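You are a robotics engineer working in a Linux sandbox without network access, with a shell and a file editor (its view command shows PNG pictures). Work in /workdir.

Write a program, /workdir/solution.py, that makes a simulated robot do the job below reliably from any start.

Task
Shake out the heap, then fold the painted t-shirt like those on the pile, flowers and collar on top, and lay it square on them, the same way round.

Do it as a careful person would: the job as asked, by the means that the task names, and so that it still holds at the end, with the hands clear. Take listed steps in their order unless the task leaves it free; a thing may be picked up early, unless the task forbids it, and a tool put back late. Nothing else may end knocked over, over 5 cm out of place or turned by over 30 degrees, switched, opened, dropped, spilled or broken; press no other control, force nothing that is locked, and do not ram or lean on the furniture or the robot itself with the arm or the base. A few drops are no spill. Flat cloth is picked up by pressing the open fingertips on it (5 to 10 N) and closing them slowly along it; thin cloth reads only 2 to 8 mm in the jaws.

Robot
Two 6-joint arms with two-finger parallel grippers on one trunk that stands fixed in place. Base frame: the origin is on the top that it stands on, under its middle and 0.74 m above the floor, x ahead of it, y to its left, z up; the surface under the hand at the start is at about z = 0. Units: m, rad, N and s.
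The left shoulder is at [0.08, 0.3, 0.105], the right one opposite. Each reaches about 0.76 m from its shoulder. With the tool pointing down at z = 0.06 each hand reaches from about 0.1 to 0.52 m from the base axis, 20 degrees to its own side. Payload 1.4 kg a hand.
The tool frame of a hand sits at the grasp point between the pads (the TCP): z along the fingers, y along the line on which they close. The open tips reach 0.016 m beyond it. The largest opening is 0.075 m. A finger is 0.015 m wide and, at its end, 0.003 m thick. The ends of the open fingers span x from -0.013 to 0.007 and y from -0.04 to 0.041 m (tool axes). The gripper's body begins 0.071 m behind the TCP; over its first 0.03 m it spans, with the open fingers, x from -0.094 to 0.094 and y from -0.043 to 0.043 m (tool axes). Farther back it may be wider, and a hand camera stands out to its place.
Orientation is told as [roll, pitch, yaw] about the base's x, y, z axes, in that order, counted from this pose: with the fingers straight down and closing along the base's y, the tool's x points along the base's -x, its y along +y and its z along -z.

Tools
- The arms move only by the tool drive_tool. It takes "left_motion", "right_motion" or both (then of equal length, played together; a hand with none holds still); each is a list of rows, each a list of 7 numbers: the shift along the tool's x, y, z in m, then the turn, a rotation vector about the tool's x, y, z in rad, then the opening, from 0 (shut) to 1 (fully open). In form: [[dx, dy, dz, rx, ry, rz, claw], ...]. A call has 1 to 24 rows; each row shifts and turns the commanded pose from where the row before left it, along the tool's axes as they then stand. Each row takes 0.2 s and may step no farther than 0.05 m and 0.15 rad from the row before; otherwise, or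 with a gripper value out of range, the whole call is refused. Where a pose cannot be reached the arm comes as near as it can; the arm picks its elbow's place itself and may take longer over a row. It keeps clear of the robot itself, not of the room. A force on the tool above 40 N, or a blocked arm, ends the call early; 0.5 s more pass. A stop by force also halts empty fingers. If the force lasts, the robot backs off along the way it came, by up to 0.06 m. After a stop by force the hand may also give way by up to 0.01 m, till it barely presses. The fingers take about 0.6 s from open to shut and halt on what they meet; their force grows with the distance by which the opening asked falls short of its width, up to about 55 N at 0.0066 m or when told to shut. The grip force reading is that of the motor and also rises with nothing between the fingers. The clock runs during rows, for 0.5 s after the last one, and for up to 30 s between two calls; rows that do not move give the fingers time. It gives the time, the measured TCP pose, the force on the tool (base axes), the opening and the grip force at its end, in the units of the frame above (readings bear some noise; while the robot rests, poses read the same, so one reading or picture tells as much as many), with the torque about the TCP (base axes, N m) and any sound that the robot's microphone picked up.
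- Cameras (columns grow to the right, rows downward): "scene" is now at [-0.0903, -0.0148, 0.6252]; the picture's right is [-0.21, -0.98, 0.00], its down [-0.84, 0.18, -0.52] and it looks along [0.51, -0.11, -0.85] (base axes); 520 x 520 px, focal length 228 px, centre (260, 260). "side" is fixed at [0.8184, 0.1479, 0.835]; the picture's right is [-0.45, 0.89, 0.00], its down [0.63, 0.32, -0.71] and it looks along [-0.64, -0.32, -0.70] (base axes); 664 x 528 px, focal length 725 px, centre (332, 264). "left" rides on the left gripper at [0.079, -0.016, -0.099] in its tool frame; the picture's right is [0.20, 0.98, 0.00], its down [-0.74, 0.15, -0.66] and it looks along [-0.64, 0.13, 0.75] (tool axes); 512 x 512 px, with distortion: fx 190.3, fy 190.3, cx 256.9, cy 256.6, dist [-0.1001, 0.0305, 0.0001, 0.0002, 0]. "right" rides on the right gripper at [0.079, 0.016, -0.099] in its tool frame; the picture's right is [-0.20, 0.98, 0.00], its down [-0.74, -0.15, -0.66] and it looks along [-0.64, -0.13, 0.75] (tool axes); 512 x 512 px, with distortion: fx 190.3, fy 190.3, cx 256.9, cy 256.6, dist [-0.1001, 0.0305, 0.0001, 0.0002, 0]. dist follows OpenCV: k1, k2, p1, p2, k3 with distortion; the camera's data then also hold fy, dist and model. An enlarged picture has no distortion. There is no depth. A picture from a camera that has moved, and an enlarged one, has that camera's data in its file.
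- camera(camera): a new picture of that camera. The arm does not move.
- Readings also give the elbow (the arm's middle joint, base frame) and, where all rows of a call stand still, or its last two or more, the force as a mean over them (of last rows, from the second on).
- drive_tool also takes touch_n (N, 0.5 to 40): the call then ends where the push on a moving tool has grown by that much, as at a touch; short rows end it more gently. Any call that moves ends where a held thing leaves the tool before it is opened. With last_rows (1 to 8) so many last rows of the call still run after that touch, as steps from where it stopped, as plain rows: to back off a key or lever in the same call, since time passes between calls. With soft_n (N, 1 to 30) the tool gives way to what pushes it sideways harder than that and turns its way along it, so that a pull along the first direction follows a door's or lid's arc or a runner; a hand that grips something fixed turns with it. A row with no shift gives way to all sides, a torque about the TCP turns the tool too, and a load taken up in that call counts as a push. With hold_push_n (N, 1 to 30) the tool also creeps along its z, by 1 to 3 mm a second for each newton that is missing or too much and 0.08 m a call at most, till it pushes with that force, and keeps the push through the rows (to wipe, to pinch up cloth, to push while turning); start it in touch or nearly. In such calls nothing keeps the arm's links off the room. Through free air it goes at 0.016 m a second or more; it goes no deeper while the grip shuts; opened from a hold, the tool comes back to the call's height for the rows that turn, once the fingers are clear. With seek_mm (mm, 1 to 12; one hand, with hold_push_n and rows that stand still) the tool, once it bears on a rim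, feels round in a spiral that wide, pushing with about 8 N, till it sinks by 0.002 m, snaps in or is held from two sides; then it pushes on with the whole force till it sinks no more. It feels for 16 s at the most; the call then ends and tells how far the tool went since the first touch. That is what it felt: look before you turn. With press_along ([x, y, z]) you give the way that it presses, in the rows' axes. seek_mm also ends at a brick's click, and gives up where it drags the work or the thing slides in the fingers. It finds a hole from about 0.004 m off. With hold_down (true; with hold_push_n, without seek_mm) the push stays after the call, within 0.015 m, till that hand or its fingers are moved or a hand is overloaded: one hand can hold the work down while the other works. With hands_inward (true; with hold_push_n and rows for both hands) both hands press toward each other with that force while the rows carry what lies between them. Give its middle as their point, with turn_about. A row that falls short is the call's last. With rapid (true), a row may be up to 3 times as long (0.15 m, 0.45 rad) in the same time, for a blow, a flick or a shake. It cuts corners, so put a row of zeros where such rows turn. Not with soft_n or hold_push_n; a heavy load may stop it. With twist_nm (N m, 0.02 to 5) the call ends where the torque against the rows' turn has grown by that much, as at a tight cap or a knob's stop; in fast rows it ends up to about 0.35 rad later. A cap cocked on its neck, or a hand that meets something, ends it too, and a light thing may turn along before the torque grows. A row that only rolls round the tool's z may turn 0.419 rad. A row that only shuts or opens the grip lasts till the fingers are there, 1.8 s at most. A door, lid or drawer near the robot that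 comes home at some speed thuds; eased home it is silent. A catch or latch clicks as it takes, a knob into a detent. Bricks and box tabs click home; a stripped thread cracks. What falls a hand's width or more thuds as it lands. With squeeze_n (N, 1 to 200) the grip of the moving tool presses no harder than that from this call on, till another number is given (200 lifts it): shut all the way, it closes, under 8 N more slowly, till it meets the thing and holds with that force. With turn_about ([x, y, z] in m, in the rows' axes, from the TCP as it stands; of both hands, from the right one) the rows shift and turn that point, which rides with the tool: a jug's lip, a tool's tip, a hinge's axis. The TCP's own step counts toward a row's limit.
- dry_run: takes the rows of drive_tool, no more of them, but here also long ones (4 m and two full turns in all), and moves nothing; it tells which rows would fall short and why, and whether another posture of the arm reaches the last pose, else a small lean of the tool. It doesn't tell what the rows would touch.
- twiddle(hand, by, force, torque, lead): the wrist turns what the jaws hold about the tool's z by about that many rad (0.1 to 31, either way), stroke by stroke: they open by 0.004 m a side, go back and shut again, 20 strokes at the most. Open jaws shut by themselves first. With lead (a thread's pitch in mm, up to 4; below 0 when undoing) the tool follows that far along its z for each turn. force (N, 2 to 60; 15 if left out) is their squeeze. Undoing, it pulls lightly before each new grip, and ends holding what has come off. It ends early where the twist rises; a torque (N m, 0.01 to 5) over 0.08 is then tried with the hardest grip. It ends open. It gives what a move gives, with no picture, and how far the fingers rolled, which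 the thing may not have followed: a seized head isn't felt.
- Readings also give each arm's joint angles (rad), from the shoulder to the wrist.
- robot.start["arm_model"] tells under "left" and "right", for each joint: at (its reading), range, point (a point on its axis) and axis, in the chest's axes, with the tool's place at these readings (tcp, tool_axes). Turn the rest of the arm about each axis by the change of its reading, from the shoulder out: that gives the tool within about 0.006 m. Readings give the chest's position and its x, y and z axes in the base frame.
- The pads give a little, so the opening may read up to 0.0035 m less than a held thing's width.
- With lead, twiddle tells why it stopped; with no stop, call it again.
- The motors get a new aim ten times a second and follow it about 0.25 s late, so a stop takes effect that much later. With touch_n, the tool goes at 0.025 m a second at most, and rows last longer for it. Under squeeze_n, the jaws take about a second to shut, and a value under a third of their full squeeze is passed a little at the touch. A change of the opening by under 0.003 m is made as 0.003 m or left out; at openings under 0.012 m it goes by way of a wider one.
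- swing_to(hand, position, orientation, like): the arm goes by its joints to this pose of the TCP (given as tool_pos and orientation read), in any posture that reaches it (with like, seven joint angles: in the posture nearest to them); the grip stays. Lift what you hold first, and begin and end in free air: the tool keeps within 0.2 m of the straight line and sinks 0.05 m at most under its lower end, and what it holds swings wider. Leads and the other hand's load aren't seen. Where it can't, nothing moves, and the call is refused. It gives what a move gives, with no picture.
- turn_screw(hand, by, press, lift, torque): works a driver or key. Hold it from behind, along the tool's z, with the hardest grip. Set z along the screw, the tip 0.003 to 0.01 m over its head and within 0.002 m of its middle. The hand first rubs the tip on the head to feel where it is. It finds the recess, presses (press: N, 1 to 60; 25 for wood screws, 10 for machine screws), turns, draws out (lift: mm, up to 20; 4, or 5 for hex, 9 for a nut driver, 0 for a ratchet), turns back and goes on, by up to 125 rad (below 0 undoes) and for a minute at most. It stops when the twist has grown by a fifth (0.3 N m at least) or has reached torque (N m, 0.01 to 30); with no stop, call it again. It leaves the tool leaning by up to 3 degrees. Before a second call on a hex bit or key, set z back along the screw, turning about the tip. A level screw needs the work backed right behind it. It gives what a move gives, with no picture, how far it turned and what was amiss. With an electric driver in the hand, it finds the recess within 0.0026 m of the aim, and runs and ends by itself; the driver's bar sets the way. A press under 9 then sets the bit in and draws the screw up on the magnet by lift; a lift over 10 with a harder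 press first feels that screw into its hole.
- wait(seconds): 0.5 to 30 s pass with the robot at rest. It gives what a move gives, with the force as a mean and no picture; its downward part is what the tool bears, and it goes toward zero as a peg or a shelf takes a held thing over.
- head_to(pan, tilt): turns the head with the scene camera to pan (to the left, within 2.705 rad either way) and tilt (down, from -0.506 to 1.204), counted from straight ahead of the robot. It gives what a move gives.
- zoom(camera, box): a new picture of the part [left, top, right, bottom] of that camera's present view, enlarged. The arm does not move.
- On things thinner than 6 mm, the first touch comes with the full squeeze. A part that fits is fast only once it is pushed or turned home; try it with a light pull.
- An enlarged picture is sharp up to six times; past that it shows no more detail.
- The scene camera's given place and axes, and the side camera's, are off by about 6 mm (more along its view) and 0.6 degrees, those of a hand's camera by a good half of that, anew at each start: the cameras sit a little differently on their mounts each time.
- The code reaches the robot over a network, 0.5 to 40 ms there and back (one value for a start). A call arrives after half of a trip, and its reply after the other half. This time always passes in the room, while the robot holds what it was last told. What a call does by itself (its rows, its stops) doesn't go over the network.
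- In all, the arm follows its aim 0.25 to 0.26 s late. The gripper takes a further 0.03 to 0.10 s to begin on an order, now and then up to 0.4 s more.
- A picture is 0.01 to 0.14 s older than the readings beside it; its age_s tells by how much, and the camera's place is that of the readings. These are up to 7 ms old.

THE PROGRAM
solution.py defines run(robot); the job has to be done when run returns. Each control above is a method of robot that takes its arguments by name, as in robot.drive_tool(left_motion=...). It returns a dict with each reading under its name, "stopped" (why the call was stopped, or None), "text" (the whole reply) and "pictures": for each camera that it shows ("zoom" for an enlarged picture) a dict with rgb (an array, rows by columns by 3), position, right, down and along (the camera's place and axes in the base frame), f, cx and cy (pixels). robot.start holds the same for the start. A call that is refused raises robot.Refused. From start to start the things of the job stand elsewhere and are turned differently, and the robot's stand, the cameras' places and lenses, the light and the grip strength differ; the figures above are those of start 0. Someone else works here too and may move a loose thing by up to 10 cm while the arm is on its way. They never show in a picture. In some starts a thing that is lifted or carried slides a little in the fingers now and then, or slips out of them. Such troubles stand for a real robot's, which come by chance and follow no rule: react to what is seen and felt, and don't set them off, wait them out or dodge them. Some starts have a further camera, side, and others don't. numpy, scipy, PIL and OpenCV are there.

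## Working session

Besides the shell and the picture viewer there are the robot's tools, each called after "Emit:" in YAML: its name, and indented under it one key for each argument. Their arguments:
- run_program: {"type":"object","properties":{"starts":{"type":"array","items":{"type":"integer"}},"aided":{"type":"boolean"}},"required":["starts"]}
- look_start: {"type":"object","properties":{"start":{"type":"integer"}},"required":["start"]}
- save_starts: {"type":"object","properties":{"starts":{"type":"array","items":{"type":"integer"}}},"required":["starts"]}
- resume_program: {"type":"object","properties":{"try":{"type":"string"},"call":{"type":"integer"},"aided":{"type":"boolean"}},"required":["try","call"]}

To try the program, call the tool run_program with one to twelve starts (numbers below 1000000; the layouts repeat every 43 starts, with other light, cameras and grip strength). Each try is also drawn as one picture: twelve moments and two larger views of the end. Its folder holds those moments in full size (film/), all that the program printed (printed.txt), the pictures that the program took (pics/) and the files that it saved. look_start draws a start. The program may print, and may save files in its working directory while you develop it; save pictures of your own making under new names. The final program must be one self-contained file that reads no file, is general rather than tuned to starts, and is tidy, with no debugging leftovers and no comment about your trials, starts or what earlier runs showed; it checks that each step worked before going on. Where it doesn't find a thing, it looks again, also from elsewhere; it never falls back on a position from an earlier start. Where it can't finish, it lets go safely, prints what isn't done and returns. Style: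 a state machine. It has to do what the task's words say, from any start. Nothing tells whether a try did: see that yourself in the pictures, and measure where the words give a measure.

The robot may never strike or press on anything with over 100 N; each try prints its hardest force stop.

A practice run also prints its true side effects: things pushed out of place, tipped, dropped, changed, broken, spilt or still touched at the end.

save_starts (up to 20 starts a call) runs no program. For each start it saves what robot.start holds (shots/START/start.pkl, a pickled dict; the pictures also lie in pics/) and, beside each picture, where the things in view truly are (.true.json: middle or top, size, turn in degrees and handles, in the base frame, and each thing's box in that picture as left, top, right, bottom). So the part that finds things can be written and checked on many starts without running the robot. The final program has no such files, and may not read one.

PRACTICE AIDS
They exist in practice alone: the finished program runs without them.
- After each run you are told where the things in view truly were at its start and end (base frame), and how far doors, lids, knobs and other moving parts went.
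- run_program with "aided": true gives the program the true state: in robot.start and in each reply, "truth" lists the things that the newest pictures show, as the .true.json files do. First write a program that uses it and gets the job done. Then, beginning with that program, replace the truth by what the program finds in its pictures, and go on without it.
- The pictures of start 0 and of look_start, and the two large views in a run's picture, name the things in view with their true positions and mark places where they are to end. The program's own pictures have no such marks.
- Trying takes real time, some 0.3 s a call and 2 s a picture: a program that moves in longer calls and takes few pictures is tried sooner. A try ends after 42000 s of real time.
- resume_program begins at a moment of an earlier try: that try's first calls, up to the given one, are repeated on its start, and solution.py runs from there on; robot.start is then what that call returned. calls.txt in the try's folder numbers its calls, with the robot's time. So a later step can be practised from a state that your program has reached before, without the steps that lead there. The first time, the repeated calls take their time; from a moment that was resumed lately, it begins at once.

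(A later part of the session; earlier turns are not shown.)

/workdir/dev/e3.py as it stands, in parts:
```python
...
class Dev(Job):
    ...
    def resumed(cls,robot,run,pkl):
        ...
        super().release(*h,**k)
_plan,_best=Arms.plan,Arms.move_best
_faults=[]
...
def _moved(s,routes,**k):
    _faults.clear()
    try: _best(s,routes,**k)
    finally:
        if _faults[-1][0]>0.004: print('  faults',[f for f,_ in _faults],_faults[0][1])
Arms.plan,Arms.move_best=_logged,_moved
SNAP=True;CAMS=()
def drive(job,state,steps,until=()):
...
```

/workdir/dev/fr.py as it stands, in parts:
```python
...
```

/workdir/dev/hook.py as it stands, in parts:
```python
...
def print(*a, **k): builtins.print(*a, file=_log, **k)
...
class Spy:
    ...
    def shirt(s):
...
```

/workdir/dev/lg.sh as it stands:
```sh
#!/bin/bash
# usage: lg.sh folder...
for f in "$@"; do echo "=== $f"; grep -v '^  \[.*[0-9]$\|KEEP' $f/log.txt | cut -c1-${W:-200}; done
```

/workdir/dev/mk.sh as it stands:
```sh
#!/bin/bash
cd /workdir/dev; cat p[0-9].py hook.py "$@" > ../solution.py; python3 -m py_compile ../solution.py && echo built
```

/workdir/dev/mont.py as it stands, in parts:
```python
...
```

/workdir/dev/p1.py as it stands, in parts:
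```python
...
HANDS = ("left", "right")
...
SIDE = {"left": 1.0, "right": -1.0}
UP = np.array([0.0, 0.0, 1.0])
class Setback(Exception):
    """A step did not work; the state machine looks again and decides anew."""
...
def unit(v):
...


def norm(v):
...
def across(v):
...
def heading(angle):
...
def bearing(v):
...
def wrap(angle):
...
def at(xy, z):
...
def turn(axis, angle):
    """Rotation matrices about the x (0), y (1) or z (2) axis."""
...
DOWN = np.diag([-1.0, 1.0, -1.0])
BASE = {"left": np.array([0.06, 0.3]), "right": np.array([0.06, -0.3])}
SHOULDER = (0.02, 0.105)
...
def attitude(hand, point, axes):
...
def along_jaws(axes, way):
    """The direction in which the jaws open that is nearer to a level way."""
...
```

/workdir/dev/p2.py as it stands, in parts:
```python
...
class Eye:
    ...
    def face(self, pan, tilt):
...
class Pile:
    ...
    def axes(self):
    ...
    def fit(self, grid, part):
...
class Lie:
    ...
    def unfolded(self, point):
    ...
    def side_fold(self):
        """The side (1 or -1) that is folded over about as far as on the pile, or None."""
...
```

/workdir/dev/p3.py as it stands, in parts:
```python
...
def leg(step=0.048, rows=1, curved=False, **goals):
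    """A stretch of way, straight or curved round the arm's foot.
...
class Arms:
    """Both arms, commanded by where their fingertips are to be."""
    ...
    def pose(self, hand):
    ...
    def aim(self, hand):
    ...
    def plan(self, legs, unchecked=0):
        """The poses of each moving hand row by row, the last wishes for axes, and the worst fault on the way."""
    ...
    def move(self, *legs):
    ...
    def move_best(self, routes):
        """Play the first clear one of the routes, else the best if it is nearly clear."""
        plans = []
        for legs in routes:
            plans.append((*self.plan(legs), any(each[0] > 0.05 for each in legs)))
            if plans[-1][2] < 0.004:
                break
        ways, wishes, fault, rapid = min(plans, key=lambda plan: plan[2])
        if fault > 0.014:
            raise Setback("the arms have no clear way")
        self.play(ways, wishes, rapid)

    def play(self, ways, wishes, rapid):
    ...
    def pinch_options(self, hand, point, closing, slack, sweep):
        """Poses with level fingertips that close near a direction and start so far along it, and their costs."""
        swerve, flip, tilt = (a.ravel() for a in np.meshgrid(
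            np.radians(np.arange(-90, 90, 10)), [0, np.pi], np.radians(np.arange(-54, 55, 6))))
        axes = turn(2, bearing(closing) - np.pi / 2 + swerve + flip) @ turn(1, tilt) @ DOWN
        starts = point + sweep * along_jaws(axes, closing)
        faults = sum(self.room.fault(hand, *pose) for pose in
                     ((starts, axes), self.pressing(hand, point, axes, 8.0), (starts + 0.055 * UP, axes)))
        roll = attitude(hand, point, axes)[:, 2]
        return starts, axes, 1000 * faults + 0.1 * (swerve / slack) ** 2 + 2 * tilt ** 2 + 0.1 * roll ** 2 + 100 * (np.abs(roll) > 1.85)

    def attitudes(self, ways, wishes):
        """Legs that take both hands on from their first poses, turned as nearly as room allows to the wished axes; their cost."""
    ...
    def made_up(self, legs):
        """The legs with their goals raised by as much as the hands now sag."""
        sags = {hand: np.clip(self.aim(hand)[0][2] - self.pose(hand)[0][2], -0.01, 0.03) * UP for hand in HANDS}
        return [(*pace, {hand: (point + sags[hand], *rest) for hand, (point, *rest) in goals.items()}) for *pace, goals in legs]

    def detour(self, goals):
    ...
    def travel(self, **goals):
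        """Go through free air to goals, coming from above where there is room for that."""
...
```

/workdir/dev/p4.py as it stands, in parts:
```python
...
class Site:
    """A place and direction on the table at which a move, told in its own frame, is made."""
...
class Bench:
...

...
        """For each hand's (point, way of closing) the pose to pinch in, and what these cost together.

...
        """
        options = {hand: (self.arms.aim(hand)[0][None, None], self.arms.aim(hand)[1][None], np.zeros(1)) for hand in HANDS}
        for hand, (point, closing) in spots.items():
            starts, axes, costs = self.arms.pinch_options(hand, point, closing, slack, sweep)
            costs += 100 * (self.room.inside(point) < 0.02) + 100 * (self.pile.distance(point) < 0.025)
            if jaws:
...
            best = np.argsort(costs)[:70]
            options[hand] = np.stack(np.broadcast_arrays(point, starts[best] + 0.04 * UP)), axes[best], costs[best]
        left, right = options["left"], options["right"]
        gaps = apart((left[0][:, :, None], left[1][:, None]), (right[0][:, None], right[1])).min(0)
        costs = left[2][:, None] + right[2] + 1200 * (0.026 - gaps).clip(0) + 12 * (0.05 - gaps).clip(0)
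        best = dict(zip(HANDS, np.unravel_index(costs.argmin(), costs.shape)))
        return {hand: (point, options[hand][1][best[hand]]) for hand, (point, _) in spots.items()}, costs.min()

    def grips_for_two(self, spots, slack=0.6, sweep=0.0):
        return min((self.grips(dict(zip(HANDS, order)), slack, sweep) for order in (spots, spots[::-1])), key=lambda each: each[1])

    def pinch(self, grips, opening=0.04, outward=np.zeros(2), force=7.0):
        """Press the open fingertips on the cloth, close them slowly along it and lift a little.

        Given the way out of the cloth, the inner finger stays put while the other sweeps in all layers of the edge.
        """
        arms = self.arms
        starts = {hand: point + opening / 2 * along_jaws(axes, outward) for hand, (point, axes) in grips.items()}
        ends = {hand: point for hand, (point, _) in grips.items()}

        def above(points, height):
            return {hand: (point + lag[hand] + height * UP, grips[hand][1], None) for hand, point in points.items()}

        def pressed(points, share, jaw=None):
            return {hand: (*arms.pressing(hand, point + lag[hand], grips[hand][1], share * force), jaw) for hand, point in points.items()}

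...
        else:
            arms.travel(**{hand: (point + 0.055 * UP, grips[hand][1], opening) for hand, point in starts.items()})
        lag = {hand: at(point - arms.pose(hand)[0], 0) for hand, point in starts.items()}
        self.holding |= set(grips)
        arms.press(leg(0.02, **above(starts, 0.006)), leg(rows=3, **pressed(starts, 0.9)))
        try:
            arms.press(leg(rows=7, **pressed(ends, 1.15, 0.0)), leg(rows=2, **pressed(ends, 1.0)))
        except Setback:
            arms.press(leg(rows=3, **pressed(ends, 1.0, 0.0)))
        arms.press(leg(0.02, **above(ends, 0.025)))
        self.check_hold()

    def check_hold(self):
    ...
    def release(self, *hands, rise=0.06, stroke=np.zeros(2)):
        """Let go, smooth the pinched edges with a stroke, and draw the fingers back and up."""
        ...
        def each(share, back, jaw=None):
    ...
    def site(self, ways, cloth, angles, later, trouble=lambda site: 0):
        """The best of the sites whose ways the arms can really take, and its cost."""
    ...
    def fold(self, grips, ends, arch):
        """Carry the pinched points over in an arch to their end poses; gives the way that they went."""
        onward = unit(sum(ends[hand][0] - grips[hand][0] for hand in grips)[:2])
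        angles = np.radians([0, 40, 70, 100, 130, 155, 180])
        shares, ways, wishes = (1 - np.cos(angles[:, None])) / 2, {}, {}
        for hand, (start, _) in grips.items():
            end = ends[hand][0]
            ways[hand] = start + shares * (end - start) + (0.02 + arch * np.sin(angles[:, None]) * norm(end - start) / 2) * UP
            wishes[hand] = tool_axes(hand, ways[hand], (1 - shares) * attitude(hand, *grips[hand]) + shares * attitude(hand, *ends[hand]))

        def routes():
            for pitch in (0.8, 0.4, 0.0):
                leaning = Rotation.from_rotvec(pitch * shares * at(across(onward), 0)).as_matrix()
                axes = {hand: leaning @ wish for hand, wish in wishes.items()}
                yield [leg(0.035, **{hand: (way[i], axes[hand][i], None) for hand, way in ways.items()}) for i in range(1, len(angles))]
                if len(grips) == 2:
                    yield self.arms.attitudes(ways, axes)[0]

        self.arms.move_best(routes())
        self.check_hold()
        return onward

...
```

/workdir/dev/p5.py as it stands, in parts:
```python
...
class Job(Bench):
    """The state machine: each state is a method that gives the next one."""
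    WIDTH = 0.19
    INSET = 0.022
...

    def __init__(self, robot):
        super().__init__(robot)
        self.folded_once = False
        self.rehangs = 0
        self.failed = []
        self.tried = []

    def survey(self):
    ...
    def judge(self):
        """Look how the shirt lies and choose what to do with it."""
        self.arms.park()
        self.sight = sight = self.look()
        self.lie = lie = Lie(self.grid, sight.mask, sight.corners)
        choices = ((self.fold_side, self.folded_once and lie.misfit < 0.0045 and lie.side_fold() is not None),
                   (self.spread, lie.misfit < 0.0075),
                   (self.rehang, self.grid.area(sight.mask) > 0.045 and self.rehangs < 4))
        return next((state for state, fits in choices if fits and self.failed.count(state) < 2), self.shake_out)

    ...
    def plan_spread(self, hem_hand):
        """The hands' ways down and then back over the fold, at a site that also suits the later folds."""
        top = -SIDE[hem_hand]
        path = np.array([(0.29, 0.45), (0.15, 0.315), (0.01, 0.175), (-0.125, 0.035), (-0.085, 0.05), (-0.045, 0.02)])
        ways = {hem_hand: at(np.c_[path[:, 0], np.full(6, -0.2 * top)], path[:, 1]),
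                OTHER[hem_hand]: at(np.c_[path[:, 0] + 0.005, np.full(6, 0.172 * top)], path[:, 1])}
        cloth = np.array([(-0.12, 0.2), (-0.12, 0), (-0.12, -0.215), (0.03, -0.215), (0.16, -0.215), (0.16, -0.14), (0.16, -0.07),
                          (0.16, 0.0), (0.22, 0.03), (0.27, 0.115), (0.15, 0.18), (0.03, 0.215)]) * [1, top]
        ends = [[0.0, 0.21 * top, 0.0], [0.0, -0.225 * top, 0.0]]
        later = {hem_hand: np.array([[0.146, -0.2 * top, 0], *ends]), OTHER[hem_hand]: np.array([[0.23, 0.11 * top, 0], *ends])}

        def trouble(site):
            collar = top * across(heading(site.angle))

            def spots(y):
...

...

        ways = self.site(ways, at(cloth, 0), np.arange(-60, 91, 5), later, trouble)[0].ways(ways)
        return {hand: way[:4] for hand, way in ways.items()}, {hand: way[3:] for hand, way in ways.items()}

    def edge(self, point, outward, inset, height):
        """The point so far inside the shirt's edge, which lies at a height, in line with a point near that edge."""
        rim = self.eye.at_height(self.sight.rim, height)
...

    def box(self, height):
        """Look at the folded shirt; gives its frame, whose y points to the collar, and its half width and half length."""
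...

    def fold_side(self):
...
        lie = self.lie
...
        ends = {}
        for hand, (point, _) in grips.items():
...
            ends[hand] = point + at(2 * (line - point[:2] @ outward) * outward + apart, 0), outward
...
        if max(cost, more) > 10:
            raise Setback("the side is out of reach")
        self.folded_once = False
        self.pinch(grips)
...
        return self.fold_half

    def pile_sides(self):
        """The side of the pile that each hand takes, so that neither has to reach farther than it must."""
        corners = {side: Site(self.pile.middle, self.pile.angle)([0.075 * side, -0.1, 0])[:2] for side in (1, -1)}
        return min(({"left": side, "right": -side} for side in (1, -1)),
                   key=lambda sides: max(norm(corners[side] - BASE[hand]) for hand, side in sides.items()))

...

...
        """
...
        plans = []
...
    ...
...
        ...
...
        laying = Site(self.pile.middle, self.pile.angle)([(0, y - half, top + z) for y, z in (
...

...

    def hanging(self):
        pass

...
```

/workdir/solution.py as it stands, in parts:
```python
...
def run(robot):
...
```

View /workdir/dev/m.png

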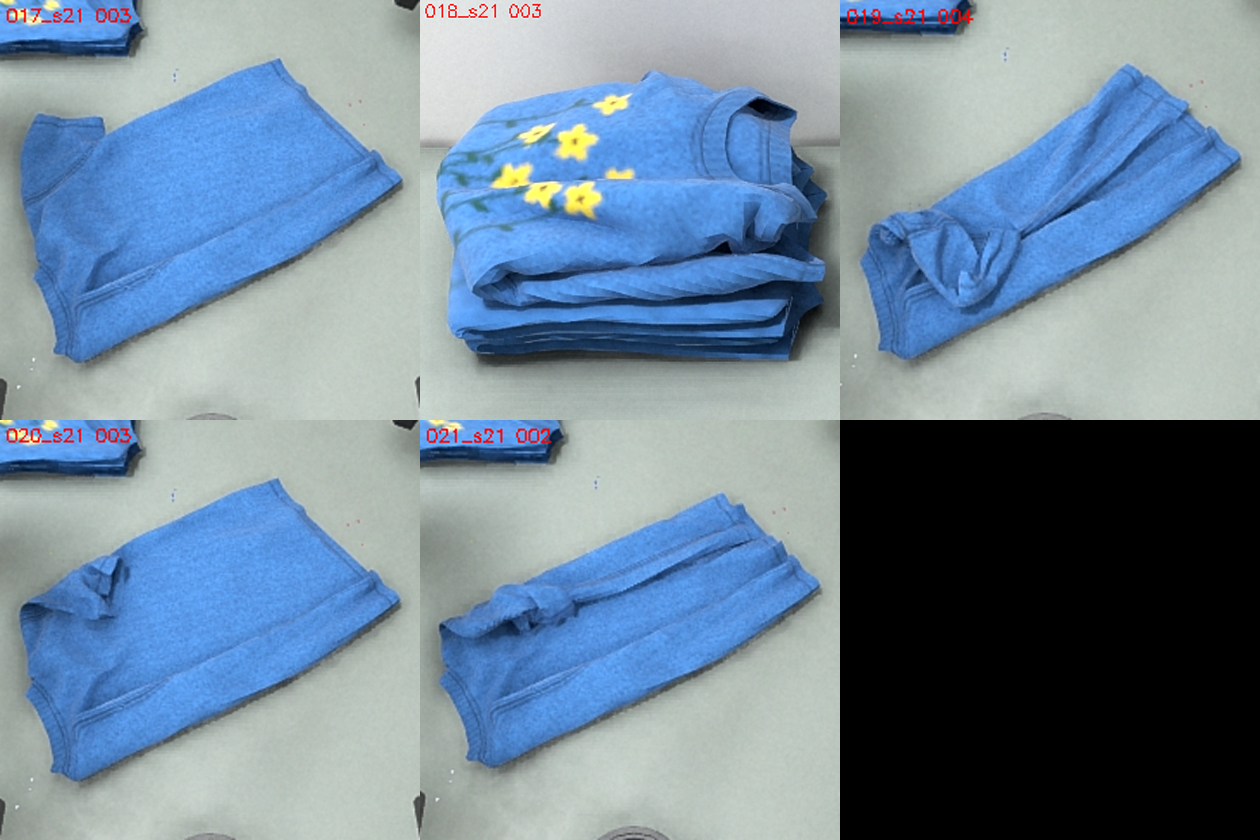

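```bash
cd /workdir/dev; cp p5.py old_p5_C.txt; python3 - <<'EOF'
s=open('p4.py').read()
s=s.replace('''    def grips(self, spots, slack=0.6, like=None, sweep=0.0):
        """For each hand's (point, way of closing) the pose to pinch in, and what these cost together."""''','''    def grips(self, spots, slack=0.6, sweep=0.0, jaws=None):
        """For each hand's (point, way of closing) the pose to pinch in, and what these cost together.

        Jaws tell which way round each hand has to be, by a direction near that of its y axis.
        """''')
s=s.replace('''            if like:
                costs += 100 * (axes[..., 1] @ like[hand][1][:, 1] < 0)
''','''            if jaws:
                costs += 100 * (axes[..., :2, 1] @ jaws[hand][:2] < 0)
''')
s=s.replace("self.grips(dict(zip(HANDS, order)), slack, sweep=sweep)","self.grips(dict(zip(HANDS, order)), slack, sweep)")
s=s.replace('''        arms.travel(**{hand: (point + 0.055 * UP, grips[hand][1], opening) for hand, point in starts.items()})
        lag = ''','''        if self.holding >= set(grips):
            arms.move(leg(rows=4, **{hand: (point + 0.022 * UP, grips[hand][1], opening) for hand, point in starts.items()}))
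        else:
            arms.travel(**{hand: (point + 0.055 * UP, grips[hand][1], opening) for hand, point in starts.items()})
        lag = ''')
open('p4.py','w').write(s)
s=open('p5.py').read()
s=s.replace('''    WIDTH = 0.195
    BITE = 0.02
    INSET = 0.022
''','''    WIDTH = 0.19
    INSET = 0.022
    HEM_BITE, COLLAR_BITE = 0.016, 0.032
''')
s=s.replace("choices = ((self.fold_sleeve,","choices = ((self.fold_side,")
a=s.index('    def fold_sleeve(');b=s.index('    def edge(');s=s[:a]+s[b:]
a=s.index('    def fold_side(');b=s.index('    def hanging(')
s=s[:a]+'''    def fold_side(self):
        """Fold the second side over, by its hem and its sleeve."""
        lie = self.lie
        side, outward = -lie.side_fold(), -heading(lie.fit[3])
        shirt, self.collar = Site(lie.fit[:2], lie.fit[2]), side * across(outward)
        line = 0.75 * self.WIDTH + (outward @ lie.unfolded(np.array([0.0, -0.1])) - lie.fit[4]) / 2
        hem = self.edge(shirt([0.16 * side, -0.408, 0]), outward, 0.009, 0.003)
        sleeve = self.edge(shirt([SLEEVE * side, -0.06, 0]), self.collar, 0.02, 0.003)
        grips, cost = self.grips_for_two([(hem, outward), (sleeve, outward)], 0.3)
        ends = {}
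        for hand, (point, _) in grips.items():
            apart = 0.006 * np.sign((2 * point - hem - sleeve)[:2] @ self.collar) * self.collar
            ends[hand] = point + at(2 * (line - point[:2] @ outward) * outward + apart, 0), outward
        ends, more = self.grips(ends, 0.3, jaws={hand: axes[:, 1] for hand, (_, axes) in grips.items()})
        if max(cost, more) > 10:
            raise Setback("the side is out of reach")
        self.folded_once = False
        self.pinch(grips)
        self.release(*grips, stroke=0.025 * self.fold(grips, ends, 0.8))
        return self.fold_half

    def pile_sides(self):
        """The side of the pile that each hand takes, so that neither has to reach farther than it must."""
        corners = {side: Site(self.pile.middle, self.pile.angle)([0.075 * side, -0.1, 0])[:2] for side in (1, -1)}
        return min(({"left": side, "right": -side} for side in (1, -1)),
                   key=lambda sides: max(norm(corners[side] - BASE[hand]) for hand, side in sides.items()))

    def plan_half_fold(self, hems, shoulders, collar):
        """The poses in which to pinch the hem, to pinch the shoulders with it and to carry them, and their cost.

        Hems and shoulders give the points on either side of the shirt, which lies on its face.
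        """
        sides, options = self.pile_sides(), []
        for signs in ((1, 1), (1, -1), (-1, 1), (-1, -1)):
            jaws = {hand: sign * collar for hand, sign in zip(HANDS, signs)}
            grips, cost = self.grips({hand: (hems[-side], collar) for hand, side in sides.items()}, 0.2, -0.02, jaws)
            ends, more = self.grips({hand: (shoulders[-side], collar) for hand, side in sides.items()}, 0.2, 0.03, jaws)
            options.append((cost + more, grips, ends))
        plans = []
        for cost, grips, ends in sorted(options, key=lambda option: option[0]):
            if not plans or cost < 10:
                legs, more = self.plan_carry(ends, collar)
                plans.append((grips, ends, legs, cost + 0.2 * more))
                print('  option', round(cost, 2), round(more, 1), [[attitude(h, *g[h]).round(1).tolist() for g in (grips, ends)] for h in HANDS])
        return min(plans, key=lambda plan: plan[3])

    def fold_half(self):
        """Fold the hem up to a little short of the collar, and pinch the shoulders with it."""
        strip, (width, length) = self.box(0.008)

        def spots(end, bite):
            return {side: self.edge(strip([side * (width - self.INSET), end * length, 0]), end * self.collar, bite, 0.005) for side in (1, -1)}

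        grips, ends, self.carry, cost = self.plan_half_fold(spots(-1, self.HEM_BITE), spots(1, self.COLLAR_BITE), self.collar)
        if cost > 20:
            raise Setback("the hem is out of reach")
        self.pinch(grips, 0.04, -self.collar)
        self.fold(grips, {hand: (point + 0.012 * UP, axes) for hand, (point, axes) in ends.items()}, 0.7)
        self.pinch(ends, 0.06, self.collar)
        return self.stack

    def plan_carry(self, grips, collar):
        """Legs that lift the folded shirt by its shoulders, turn it in the air and draw it onto the pile, and their cost."""
        span, middle = (grips["left"][0] - grips["right"][0])[:2], (grips["left"][0] + grips["right"][0]) / 2
        half, top = self.pile.size[1] / 2, self.pile.HEIGHT
        hanging = 2 * half - self.COLLAR_BITE - 0.012
        rising = [middle + at(-back * collar, z) for back, z in ((0, 0.025), (0.03, 0.1), (0.09, 0.17), (0.12, top + hanging + 0.04))]
        laying = Site(self.pile.middle, self.pile.angle)([(y - half, 0, 0)[1::-1] + (top + z,) for y, z in (
            (-0.01, hanging + 0.05), (-0.015, hanging), (0.27 * hanging, 0.8 * hanging), (0.65 * hanging, 0.48 * hanging), (hanging - 0.004, 0.022))])
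        first, last = wrap(bearing(span) - np.pi / 2), wrap(self.pile.angle - self.pile_sides()["left"] * np.pi / 2)
        shares = np.linspace(0, 1, 5 + int(abs(last - first) / 0.7))[1:-1]
        middles = np.vstack([rising, rising[-1] + shares[:, None] * (laying[0] - rising[-1]), laying])
        turns = turn(2, (last - first) * np.r_[np.zeros(len(rising)), shares, np.ones(len(laying))])
        ways = {}
        for hand in HANDS:
            points = middles + turns @ at(SIDE[hand] * (span / 2 + 0.003 * unit(span)), 0)
            outward = points[:, :2] - BASE[hand]
            over = (norm(outward) - SHOULDER[0] - np.sqrt(0.757 ** 2 - (points[:, 2] - SHOULDER[1]) ** 2)).clip(0)
            ways[hand] = points - at(outward * (over / norm(outward))[:, None], 0)
        pitches = turn(0, np.r_[np.zeros(len(middles) - len(laying)), np.linspace(0, -0.8, len(laying))])
        turns = turn(2, self.pile.angle) @ pitches @ turn(2, -self.pile.angle) @ turns
        return self.arms.attitudes(ways, {hand: turns @ axes for hand, (_, axes) in grips.items()})

    def stack(self):
        """Let the folded shirt hang, and lay it on the pile from the fold to the collar."""
        legs = self.carry
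        print('CARRY', self.arms.plan(legs)[2], [[attitude(h, *l[3][h][:2]).round(1).tolist() for l in legs] for h in HANDS])
        self.arms.move(*legs[:-4])
        self.check_hold()
        self.hanging()
        self.arms.move(*self.arms.made_up(legs[-4:-1]))
        self.arms.move(*self.arms.made_up(legs[-1:]))
        self.release(*HANDS, stroke=0.035 * across(heading(self.pile.angle)))
        return self.inspect

'''+s[b:]
s=s.replace("[(y - half, 0, 0)[1::-1] + (top + z,) for y, z in (","[(0, y - half, top + z) for y, z in (")
a=s.index('            def spots(y):');b=s.index('        ways = self.site(ways, at(cloth, 0)')
s=s[:a]+'''            def spots(y):
                return {side: site([side * top * 0.073, y * top, 0]) for side in (1, -1)}

            return 0.3 * max(self.plan_half_fold(spots(-0.205), spots(0.17), collar)[3] - 7, 0)

'''+s[b:]
open('p5.py','w').write(s)
EOF
cat > r.py <<'EOF'
CAMS=('fold_side','fold_half','stack');SLEEVE=0.19
def run(robot):
    job=Dev.resumed(Spy(robot),'017_start21','k003_judge')
    drive(job,job.judge,5)
EOF
./mk.sh e3.py r.py;  python3 fr.py 017_start21/k003_judge | grep -v '^  \[' | cut -c1-300 | head -8; sed -i "s/'017_start21','k003_judge'/'021_start21','k002_fold_half'/;s/job.judge,5/job.fold_half,3/" r.py; ./mk.sh e3.py r.py;  python3 fr.py 021_start21/k002_fold_half | grep -v '^  \[' | cut -c1-600 | head -20
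```

```text
built
STATE judge call 134 t 0 wall 2
TRUTH [[0.498, -0.098, 0.002], [0.362, -0.197, 0.016], [0.191, 0.095, 0.005], [0.403, 0.218, 0.001]] [0.172, 0.173, 0.002] 0.73 0.029
LOOK judge 3.7 area 0.11 pile [0.623 0.218] 184
KEEP k001_judge 135
STATE fold_side call 135 t 0 wall 2
PINCH {'left': (array([0.374, 0.22 ]), array([ 0.  , -0.  ,  0.79])), 'right': (array([ 0.513, -0.072]), array([0.18, 0.38, 1.12]))}
KEEP k002_cams 
KEEP k003_cams 
built
STATE fold_half call 153 t 0 wall 2
TRUTH [[0.423, -0.141, 0.01], [0.368, -0.19, 0.016], [0.199, 0.101, 0.005], [0.272, 0.114, 0.005]] [0.177, 0.182, 0.002] 0.53 0.044
LOOK fold_half  area 0.081 pile [0.623 0.218] 184
KEEP k001_fold_half 154
BOX [0.296 0.012] 28.0 [0.198 0.423]
  option 9.27 13.1 [[[0.7, 0.6, 0.6], [-0.0, 0.4, 1.7]], [[0.1, -0.0, -0.3], [0.4, -0.1, -0.1]]]
PINCH {'left': (array([ 0.452, -0.115]), array([0.67, 0.55, 0.59])), 'right': (array([ 0.319, -0.19 ]), array([ 0.1 , -0.03, -0.27]))}
KEEP k002_cams 
  faults [0.078, 0.025, 0.059, 0.033, 0.025, 0.006] {'left': array([0.29, 0.19, 0.03]), 'right': array([0.14, 0.14, 0.03])}
PINCH {'left': (array([0.286, 0.192]), array([-0.05,  0.42,  1.69])), 'right': (array([0.142, 0.137]), array([ 0.41, -0.06, -0.14]))}
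KEEP k003_cams 
STATE stack call 167 t 19.3 wall 5
CARRY 0.0 [[[-0.0, 0.4, 1.6], [0.3, 0.6, 1.3], [0.6, 0.6, 1.3], [0.8, 0.9, 1.4], [0.8, 0.9, 1.3], [0.9, 0.9, 1.3], [1.2, 0.9, 1.3], [1.2, 0.9, 1.3], [1.0, 0.9, 1.3], [0.8, 0.6, 1.8], [0.8, 0.6, 1.8]], [[0.4, -0.1, -0.2], [0.4, -0.1, -0.3], [0.6, -0.3, -0.0], [0.8, -0.3, 0.0], [1.0, -0.3, 0.0], [1.4, -0.3, -0.0], [1.8, -0.0, 0.4], [1.6, -0.0, 0.4], [1.6, -0.3, 0.4], [1.5, -0.6, 0.5], [1.4, -0.6, 0.5]]]
KEEP k004_carry 
KEEP k005_cams 
STATE inspect call 175 t 32.0 wall 5
FINAL {'name': 'painted t-shirt', 'centre': [0.282, 0.02, 0.01], 'corners': [[0.273, 0.213, 0.017], [0.113, 0.138, 0.014], [0.326, -0.217, 0.014], [0.469, -0.117, 0.014]], 'top_z': 0.044, 'own_corners': [[0.423, -0.141, 0.01], [0.368, -0.19, 0.016], [0.199, 0.101, 0.005], [0.272, 0.114, 0.005]], 'lies_open': 0.53, 'neck': [0.177, 0.182, 0.002]} 
  own [array([0.226, 0.343, 0.01 ]), array([0.284, 0.388, 0.016]), array([0.431, 0.085, 0.005]), array([0.357, 0.078, 0.005]), array([0.447, 0.003, 0.002])]
KEEP k006_inspect 177
```

```bash
cd /workdir/dev; sed -i "s/'021_start21','k002_fold_half'/'017_start21','k003_judge'/;s/job.fold_half,3/job.judge,5/" r.py; ./mk.sh e3.py r.py
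cat > v.sh <<'EOF'
#!/bin/bash
# usage: v.sh run  (log without calls, and all kept pictures)
cd /workdir/dev; W=${W:-260} ./lg.sh ../runs/$1* | grep -v '^TRUTH\|^LOOK\|^FINAL'
fs=(); for f in ../runs/$1*/k*.jpg; do p=${f%.jpg}.pkl; if [ -f $p ] && [[ $f != *inspect* ]]; then fs+=($p); else fs+=($f); fi; done
python3 z.py ${C:-3} ${S:-400} "${fs[@]:${F:-0}}"
EOF
chmod +x v.sh
```

```text
built
```

Emit:
resume_program:
  try: "017_start21"
  call: 134
  aided: true

```text
start 21: the program ran to its end; ended at 252 s after 23 calls; force stops 0; side effects: none; picture: runs/031_start21/film.png
truly, at the start (base frame, m): painted t-shirt middle [0.194, 0.111, 0.028], its own corners (two of the hem, then the upper outer ends) [[0.147, 0.065, 0.002], [0.237, 0.048, 0.002], [0.276, 0.061, 0.001], [0.1, 0.112, 0.001]], the middle of its top edge [0.26, 0.188, 0.002], 20% lying open; folded blue t-shirt middle [0.613, 0.212, 0.031], turned -176.0 degrees; folded blue t-shirt middle [0.619, 0.207, 0.01], turned -178.0 degrees
truly, at the end (base frame, m): painted t-shirt middle [0.241, 0.08, 0.017], its own corners (two of the hem, then the upper outer ends) [[0.253, 0.172, 0.03], [0.149, 0.149, 0.028], [0.195, 0.091, 0.005], [0.24, 0.141, 0.023]], the middle of its top edge [0.171, 0.174, 0.002], 28% lying open; folded blue t-shirt middle [0.617, 0.208, 0.031], turned -176.0 degrees; folded blue t-shirt middle [0.623, 0.204, 0.01], turned -179.0 degrees; teal painted ornament middle [0.522, -0.405, 0.59], turned 180.0 degrees; pink painted ornament middle [0.412, -0.405, 0.56], turned -110.0 degrees
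```

```bash
cd /workdir/dev; F=1 ./v.sh 031
```

```text
=== ../runs/031_start21
STATE judge call 134 t 0 wall 2
STATE fold_side call 135 t 0 wall 4
PINCH {'left': (array([0.374, 0.22 ]), array([ 0.  , -0.  ,  0.79])), 'right': (array([ 0.513, -0.072]), array([0.18, 0.38, 1.12]))}
STATE fold_half call 145 t 226.6 wall 96
BOX [0.293 0.008] 31.0 [0.193 0.423]
  option 8.12 13.3 [[[0.6, 0.6, 0.7], [0.1, 0.2, 1.2]], [[0.1, -0.0, -0.3], [0.2, -0.0, -0.0]]]
  option 9.77 13.3 [[[0.6, -0.2, -0.3], [0.0, -0.1, -1.4]], [[-0.3, -0.3, 0.8], [0.2, -0.0, -0.0]]]
PINCH {'left': (array([ 0.453, -0.113]), array([0.6 , 0.63, 0.71])), 'right': (array([ 0.328, -0.193]), array([ 0.1 , -0.03, -0.34]))}
  [154 drive_tool wall 67 dt 6.2 t 246.9] L [0.2847, 0.161, 0.1021] F[0.7, -0.2, -0.3] w 0.0 R [0.1604, 0.1012, 0.099] F[-0.1, 0.7, 0.7] w 0.0022 !! ['stopped in row 20 (left hand): the held thing left the tool; the commanded pose is now the measured one']
SETBACK stopped in row 20 (left hand): the held thing left the tool; the commanded pose is now the measured one
STATE recover call 154 t 246.9 wall 234
STATE judge call 155 t 248.7 wall 246
```

View /workdir/dev/m.png

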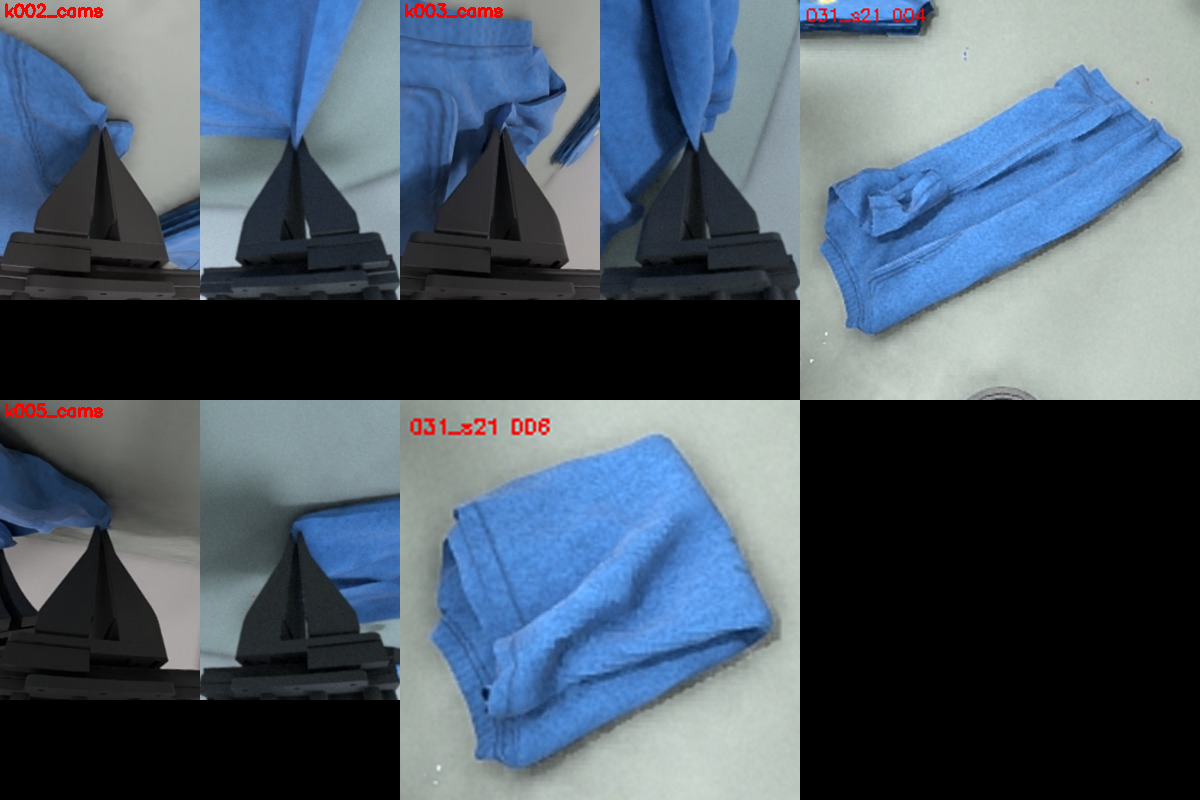

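```bash
cd /workdir/dev; grep '^  \[\|TRUTH\|PINCH' ../runs/031_start21/log.txt | cut -c1-190; grep -h -B3 'held thing' ../runs/0*/log.txt | grep '^  \[' | sed 's/F\[[^]]*\]//g; s/drive_tool wall [0-9]* dt//' | cut -c1-170 | tail -40
```

```text
TRUTH [[0.498, -0.098, 0.002], [0.362, -0.197, 0.016], [0.191, 0.095, 0.005], [0.403, 0.218, 0.001]] [0.172, 0.173, 0.002] 0.73 0.029
PINCH {'left': (array([0.374, 0.22 ]), array([ 0.  , -0.  ,  0.79])), 'right': (array([ 0.513, -0.072]), array([0.18, 0.38, 1.12]))}
  [136 drive_tool wall 1 dt 215.9 t 215.9] L [0.3741, 0.2144, 0.0757] F[1.4, -0.6, 2.4] w 0.0396 R [0.5192, -0.0704, 0.0798] F[-4.0, -1.5, -1.3] w 0.0396
  [137 drive_tool wall 10 dt 1.9 t 217.8] L [0.372, 0.2113, 0.0167] F[0.8, 1.2, 9.2] w 0.0396 R [0.5032, -0.0763, 0.0216] F[-5.1, -2.7, 7.4] w 0.0396
  [138 drive_tool wall 30 dt 2.6 t 220.4] L [0.3701, 0.2112, 0.0164] F[-1.2, 0.9, 7.2] w 0.0022 R [0.5011, -0.08, 0.0221] F[2.1, 3.2, 11.7] w 0.0022
  [139 drive_tool wall 10 dt 1.2 t 221.6] L [0.3703, 0.2128, 0.0405] F[-1.2, -0.2, -1.2] w 0.0022 R [0.5058, -0.0767, 0.0399] F[-1.0, -1.3, -1.3] w 0.0022
  [142 drive_tool wall 24 dt 3.2 t 224.8] L [0.2083, 0.1294, 0.0321] F[0.9, 0.0, 1.0] w 0.0019 R [0.4096, -0.1463, 0.0236] F[-1.3, 0.4, -1.1] w 0.0022
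  [145 drive_tool wall 13 dt 1.8 t 226.6] L [0.1963, 0.1226, 0.0602] F[-0.5, 0.9, -0.3] w 0.0296 R [0.3957, -0.1536, 0.0487] F[0.5, -0.2, 1.9] w 0.0303
  [146 drive_tool wall 10 dt 3.2 t 229.8] L [0.3558, 0.3242, 0.1754] F[-4.0, 0.6, -3.2] w 0.0296 R [0.5762, -0.1978, 0.176] F[-2.6, -0.5, -1.1] w 0.0303
TRUTH [[0.41, -0.148, 0.01], [0.376, -0.19, 0.015], [0.194, 0.095, 0.005], [0.243, 0.142, 0.031]] [0.172, 0.177, 0.002] 0.5 0.041
PINCH {'left': (array([ 0.453, -0.113]), array([0.6 , 0.63, 0.71])), 'right': (array([ 0.328, -0.193]), array([ 0.1 , -0.03, -0.34]))}
  [148 drive_tool wall 3 dt 5.3 t 235.1] L [0.4739, -0.107, 0.0743] F[3.7, -2.0, 0.7] w 0.0385 R [0.3475, -0.2117, 0.0703] F[2.3, 0.1, 1.3] w 0.0392
  [149 drive_tool wall 10 dt 1.9 t 237.0] L [0.4709, -0.1078, 0.021] F[-5.6, 4.0, 7.7] w 0.0385 R [0.3418, -0.2122, 0.0193] F[0.4, -0.8, 11.9] w 0.0392
  [150 drive_tool wall 26 dt 2.3 t 239.3] L [0.4595, -0.1071, 0.021] F[1.0, 1.5, 8.0] w 0.0015 R [0.3354, -0.2018, 0.0199] F[0.6, -1.7, 12.5] w 0.0044
  [151 drive_tool wall 15 dt 1.4 t 240.7] L [0.4513, -0.103, 0.0363] F[6.2, -2.3, 0.6] w 0.0015 R [0.3295, -0.1998, 0.0363] F[-1.6, -0.9, -1.9] w 0.0026
  [154 drive_tool wall 67 dt 6.2 t 246.9] L [0.2847, 0.161, 0.1021] F[0.7, -0.2, -0.3] w 0.0 R [0.1604, 0.1012, 0.099] F[-0.1, 0.7, 0.7] w 0.0022 !! ['stopped in row 20 (left hand): the held
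  [155 drive_tool wall 12 dt 1.8 t 248.7] L [0.284, 0.1687, 0.1412] F[-0.9, -0.4, -0.8] w 0.03 R [0.1582, 0.0948, 0.1368] F[0.1, -1.1, -2.4] w 0.0303
  [156 drive_tool wall 3 dt 3.7 t 252.4] L [0.3542, 0.3229, 0.1711] F[-4.2, -0.2, -2.6] w 0.03 R [0.5727, -0.1985, 0.1732] F[-6.2, -0.8, -2.5] w 0.0303
TRUTH [[0.253, 0.172, 0.03], [0.149, 0.149, 0.028], [0.195, 0.091, 0.005], [0.24, 0.141, 0.023]] [0.171, 0.174, 0.002] 0.28 0.058
  [84  14.5 t 139.8] L [0.1849, 0.1298, 0.0208]  w 0.005 R [0.2581, -0.2471, 0.0195]  w 0.0063
  [85  1.2 t 141.0] L [0.1852, 0.1412, 0.0623]  w 0.0012 R [0.2537, -0.2543, 0.0638]  w 0.0056
  [86  1.5 t 142.5] L [0.2769, 0.1576, 0.1566]  w 0.0 R [0.304, -0.2427, 0.1565]  w 0.0056 !! ['stopped in row 3 (left hand): the held thing left the tool; the commanded 
  [59  3.7 t 69.0] L [0.2709, 0.1733, 0.0515]  w 0.0398
  [60  4.5 t 73.5] L [0.2662, 0.1681, 0.0217]  w 0.009 !! ['stopped in row 13 (left hand): the held thing left the tool; the commanded pose is now the measured one']
  [133  1.1 t 204.8] R [0.252, 0.1377, 0.0479]  w 0.0031
  [134  3.5 t 208.3] L [0.2188, 0.1861, 0.3686]  w 0.0 R [0.6489, -0.0402, 0.3457]  w 0.0029 !! ['stopped in row 9 (left hand): the held thing left the tool; the commande
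  [151  2.0 t 242.8] L [0.2834, 0.0022, 0.0736]  w 0.0503
  [152  1.7 t 244.5] L [0.2885, 0.0024, 0.017]  w 0.0503
  [153  2.8 t 247.3] L [0.2902, 0.0083, 0.0182]  w 0.007 !! ['stopped in row 6 (left hand): the held thing left the tool; the commanded pose is now the measured one']
  [145  2.1 t 230.9] L [0.3217, 0.2129, 0.0662]  w 0.0363 R [0.5215, -0.078, 0.066]  w 0.0366
  [146  1.5 t 232.4] L [0.3226, 0.2132, 0.0185]  w 0.0363 R [0.5138, -0.0785, 0.0206]  w 0.0366
  [147  2.4 t 234.8] L [0.3194, 0.2095, 0.0184]  w 0.0 R [0.5114, -0.0822, 0.0206]  w 0.0022
  [148  1.3 t 236.1] L [0.3218, 0.2124, 0.0409]  w 0.0 R [0.5147, -0.0805, 0.0394]  w 0.0022 !! ['stopped in row 3 (left hand): the held thing left the tool; the commande
  [150  2.3 t 239.3] L [0.4595, -0.1071, 0.021]  w 0.0015 R [0.3354, -0.2018, 0.0199]  w 0.0044
  [151  1.4 t 240.7] L [0.4513, -0.103, 0.0363]  w 0.0015 R [0.3295, -0.1998, 0.0363]  w 0.0026
  [154  6.2 t 246.9] L [0.2847, 0.161, 0.1021]  w 0.0 R [0.1604, 0.1012, 0.099]  w 0.0022 !! ['stopped in row 20 (left hand): the held thing left the tool; the commanded 
```

```bash
cd /workdir/dev; python3 - <<'EOF'
s=open('p3.py').read()
s=s.replace('''        """Poses with level fingertips that close near a direction and start so far along it, and their costs."""
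''','''        """Poses that close near a direction, and their costs.

        The fingertips are level, but in a sweep, which starts so far along that direction, the outer one is a little lower.
        """
''')
s=s.replace('''        axes = turn(2, bearing(closing) - np.pi / 2 + swerve + flip) @ turn(1, tilt) @ DOWN
''','''        axes = turn(2, bearing(closing) - np.pi / 2 + swerve) @ turn(0, -0.14 * np.sign(sweep)) @ turn(2, flip) @ turn(1, tilt) @ DOWN
''')
s=s.replace("        starts = point + sweep * along_jaws(axes, closing)\n","        starts = at(point + sweep * along_jaws(axes, closing), point[2])\n")
s=s.replace('''        """The legs with their goals raised by as much as the hands now sag."""
        sags = {hand: np.clip(self.aim(hand)[0][2] - self.pose(hand)[0][2], -0.01, 0.03) * UP for hand in HANDS}
        return [(*pace, {hand: (point + sags[hand], *rest) for hand, (point, *rest) in goals.items()}) for *pace, goals in legs]
''','''        """The legs with their goals shifted by as much as the hands now trail and sag."""
        lags = {hand: np.clip(self.aim(hand)[0] - self.pose(hand)[0], -0.012, [0.012, 0.012, 0.03]) for hand in HANDS}
        return [(*pace, {hand: (point + lags[hand], *rest) for hand, (point, *rest) in goals.items()}) for *pace, goals in legs]
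''')
s=s.replace('''        """Play the first clear one of the routes, else the best if it is nearly clear."""
        plans = []
        for legs in routes:
            plans.append((*self.plan(legs), any(each[0] > 0.05 for each in legs)))
            if plans[-1][2] < 0.004:
                break
        ways, wishes, fault, rapid = min(plans, key=lambda plan: plan[2])
        if fault > 0.014:
            raise Setback("the arms have no clear way")
        self.play(ways, wishes, rapid)
''','''        legs, ways, wishes = self.choose(routes)
        self.play(ways, wishes, any(each[0] > 0.05 for each in legs))

    def choose(self, routes):
        """The first clear one of the routes, else the best if it is nearly clear, with its plan."""
        plans = []
        for legs in routes:
            plans.append((legs, *self.plan(legs)))
            if plans[-1][3] < 0.004:
                break
        *best, fault = min(plans, key=lambda plan: plan[3])
        if fault > 0.014:
            raise Setback("the arms have no clear way")
        return best

    def move_true(self, legs):
        """Play legs with the hands' lag made up for, if there is room for that."""
        self.move_best([self.made_up(legs), legs])
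''')
open('p3.py','w').write(s)
s=open('p4.py').read()
s=s.replace("starts = {hand: point + opening / 2 * along_jaws(axes, outward) for","starts = {hand: point + opening / 2 * along_jaws(axes, outward) * [1, 1, -1] for")
s=s.replace('''        self.arms.move_best(routes())
        self.check_hold()
        return onward''','''        legs = self.arms.choose(routes())[0]
        self.arms.move(*legs[:-1])
        self.arms.move_true(legs[-1:])
        self.check_hold()
        return onward''')
open('p4.py','w').write(s)
s=open('p5.py').read()
s=s.replace("INSET = 0.022","INSET = 0.018").replace("HEM_BITE, COLLAR_BITE = 0.016, 0.032","HEM_BITE, COLLAR_BITE = 0.024, 0.038")
s=s.replace("self.arms.move(*self.arms.made_up(legs[-4:-1]))","self.arms.move_true(legs[-4:-1])").replace("self.arms.move(*self.arms.made_up(legs[-1:]))","self.arms.move_true(legs[-1:])")
s=s.replace("self.pinch(grips, 0.04, -self.collar)","self.pinch(grips, 0.046, -self.collar)").replace("0.2, -0.02, jaws","0.2, -0.023, jaws")
open('p5.py','w').write(s)
s=open('e3.py').read()
s=s.replace("_plan,_best=Arms.plan,Arms.move_best","_plan,_best,_play=Arms.plan,Arms.choose,Arms.play").replace("    try: _best(s,routes,**k)","    try: return _best(s,routes,**k)").replace("Arms.plan,Arms.move_best=_logged,_moved",'''def _played(s,ways,*a):
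    _play(s,ways,*a);print('  [lag',*[(1000*(s.aim(h)[0]-s.pose(h)[0])).round() for h in ways],'tip',*[s.pose(h)[0] for h in ways],0)
Arms.plan,Arms.choose,Arms.play=_logged,_moved,_played''')
open('e3.py','w').write(s)
EOF
python3 - <<'EOF'
import sys;sys.path.insert(0,'/workdir/dev')
exec(open('/workdir/dev/p1.py').read())
for sw in(0.02,-0.02):
  for flip in(0,np.pi):
    ax=turn(2,0)@turn(0,-0.14*np.sign(sw))@turn(2,flip)@turn(1,0.3)@DOWN
    print(sw,along_jaws(ax,np.array([0,np.sign(sw)])).round(2),ax[:,2].round(2))
EOF
grep KEEP ../runs/031_start21/log.txt; sed -i "s/'017_start21','k003_judge'/'031_start21','k004_fold_half'/;s/job.judge,5/job.fold_half,3/" r.py; ./mk.sh e3.py r.py;  python3 fr.py 031_start21/k004_fold_half | grep -v '^  \[' | cut -c1-200 | head -20
```

```text
0.02 [ 0.    0.99 -0.14] [-0.3  -0.13 -0.95]
0.02 [ 0.    0.99 -0.14] [ 0.3  -0.13 -0.95]
-0.02 [-0.   -0.99 -0.14] [-0.3   0.13 -0.95]
-0.02 [-0.   -0.99 -0.14] [ 0.3   0.13 -0.95]
KEEP k001_judge 135
KEEP k002_cams 
KEEP k003_cams 
KEEP k004_fold_half 147
KEEP k005_cams 
KEEP k006_judge 157
built
STATE fold_half call 147 t 0 wall 3
TRUTH [[0.41, -0.148, 0.01], [0.376, -0.19, 0.015], [0.194, 0.095, 0.005], [0.243, 0.142, 0.031]] [0.172, 0.177, 0.002] 0.5 0.041
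LOOK fold_half  area 0.076 pile [0.623 0.218] 184
KEEP k001_fold_half 148
BOX [0.293 0.008] 31.0 [0.193 0.423]
  option 8.74 13.7 [[[0.6, 0.6, 0.5], [0.1, 0.4, 1.7]], [[0.1, -0.2, -0.3], [0.2, 0.1, -0.2]]]
PINCH {'left': (array([ 0.453, -0.104]), array([0.63, 0.61, 0.48])), 'right': (array([ 0.318, -0.182]), array([ 0.06, -0.16, -0.28]))}
KEEP k002_cams 
PINCH {'left': (array([0.285, 0.172]), array([0.07, 0.44, 1.74])), 'right': (array([0.138, 0.112]), array([ 0.23,  0.09, -0.24]))}
KEEP k003_cams 
STATE stack call 162 t 19.8 wall 5
CARRY 0.0 [[[0.1, 0.4, 1.7], [0.3, 0.6, 1.3], [0.6, 0.6, 1.3], [0.8, 0.9, 1.3], [0.8, 0.9, 1.3], [0.9, 0.9, 1.3], [1.2, 0.9, 1.3], [1.2, 0.9, 1.3], [1.0, 0.9, 1.3], [0.8, 0.6, 1.8], [0.8, 0.6, 1.8]], 
KEEP k004_carry 
KEEP k005_cams 
STATE inspect call 170 t 32.1 wall 5
FINAL {'name': 'painted t-shirt', 'centre': [0.275, 0.015, 0.01], 'corners': [[0.263, 0.197, 0.008], [0.108, 0.131, 0.014], [0.335, -0.219, 0.014], [0.461, -0.128, 0.014]], 'top_z': 0.041, 'own_corner
  own [array([0.239, 0.349, 0.01 ]), array([0.276, 0.389, 0.015]), array([0.437, 0.091, 0.005]), array([0.384, 0.048, 0.031]), array([0.452, 0.007, 0.002])]
KEEP k006_inspect 172
```

Emit:
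resume_program:
  try: "031_start21"
  call: 147
  aided: true

```text
start 21: the program ran to its end; ended at 246 s after 8 calls; force stops 0; side effects: none; picture: runs/032_start21/film.png
truly, at the start (base frame, m): painted t-shirt middle [0.194, 0.111, 0.028], its own corners (two of the hem, then the upper outer ends) [[0.147, 0.065, 0.002], [0.237, 0.048, 0.002], [0.276, 0.061, 0.001], [0.1, 0.112, 0.001]], the middle of its top edge [0.26, 0.188, 0.002], 20% lying open; folded blue t-shirt middle [0.613, 0.212, 0.031], turned -176.0 degrees; folded blue t-shirt middle [0.619, 0.207, 0.01], turned -178.0 degrees
truly, at the end (base frame, m): painted t-shirt middle [0.276, 0.014, 0.01], its own corners (two of the hem, then the upper outer ends) [[0.42, -0.147, 0.011], [0.369, -0.187, 0.014], [0.195, 0.092, 0.005], [0.242, 0.139, 0.03]], the middle of its top edge [0.172, 0.175, 0.002], 50% lying open; folded blue t-shirt middle [0.617, 0.208, 0.031], turned -176.0 degrees; folded blue t-shirt middle [0.623, 0.204, 0.01], turned -179.0 degrees; teal painted ornament middle [0.522, -0.405, 0.59], turned 180.0 degrees; pink painted ornament middle [0.412, -0.405, 0.56], turned -110.0 degrees
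```

```bash
cd /workdir/dev; F=1 ./v.sh 032; grep '^  \[' ../runs/032*/log.txt | sed 's/F\[[^]]*\]//g; s/drive_tool wall [0-9]* dt//' | cut -c1-170
```

```text
=== ../runs/032_start21
STATE fold_half call 147 t 0 wall 2
BOX [0.293 0.008] 31.0 [0.193 0.423]
  option 8.65 13.7 [[[0.6, 0.6, 0.5], [0.1, 0.4, 1.7]], [[0.1, -0.1, -0.1], [0.2, 0.1, -0.2]]]
PINCH {'left': (array([ 0.453, -0.104]), array([0.63, 0.61, 0.48])), 'right': (array([ 0.312, -0.174]), array([ 0.09, -0.15, -0.07]))}
SETBACK a hand holds no cloth
STATE recover call 152 t 242.2 wall 48
STATE judge call 153 t 244.0 wall 56
  [149  236.5 t 236.5] L [0.4762, -0.0954, 0.0815]  w 0.0466 R [0.3318, -0.1991, 0.0701]  w 0.0451
  [lag [ -2.  -0. -10.] [-6. -2.  4.] tip [ 0.477 -0.104  0.068] [ 0.33  -0.191  0.054] 0
  [150  2.0 t 238.5] L [0.472, -0.0928, 0.022]  w 0.0462 R [0.325, -0.2012, 0.0194]  w 0.0451
  [lag [-11.  16. -49.] [ -8.  -6. -13.] tip [ 0.473 -0.101  0.009] [ 0.324 -0.193  0.003] 0
  [151  2.4 t 240.9] L [0.4683, -0.095, 0.0202]  w 0.0007 R [0.3252, -0.1924, 0.0181]  w 0.0019
  [lag [-33.  21. -54.] [-21.   5. -15.] tip [ 0.47  -0.103  0.007] [ 0.324 -0.185  0.001] 0
  [152  1.3 t 242.2] L [0.4517, -0.093, 0.0322]  w 0.0004 R [0.3141, -0.1833, 0.0348]  w 0.0019
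  [lag [-1. -4.  6.] [-6. -1.  6.] tip [ 0.453 -0.101  0.019] [ 0.312 -0.175  0.019] 0
  [153  1.8 t 244.0] L [0.4515, -0.0774, 0.0721]  w 0.0303 R [0.3118, -0.1866, 0.0794]  w 0.03
  [lag [1. 1. 4.] [-3. -2.  5.] tip [ 0.452 -0.085  0.059] [ 0.309 -0.179  0.063] 0
  [154  2.3 t 246.3] L [0.3608, 0.3213, 0.172]  w 0.0303 R [0.573, -0.1969, 0.1735]  w 0.03
  [lag [-6.  2. -1.] [ 1. -6.  0.] tip [0.364 0.328 0.156] [ 0.583 -0.19   0.161] 0
```

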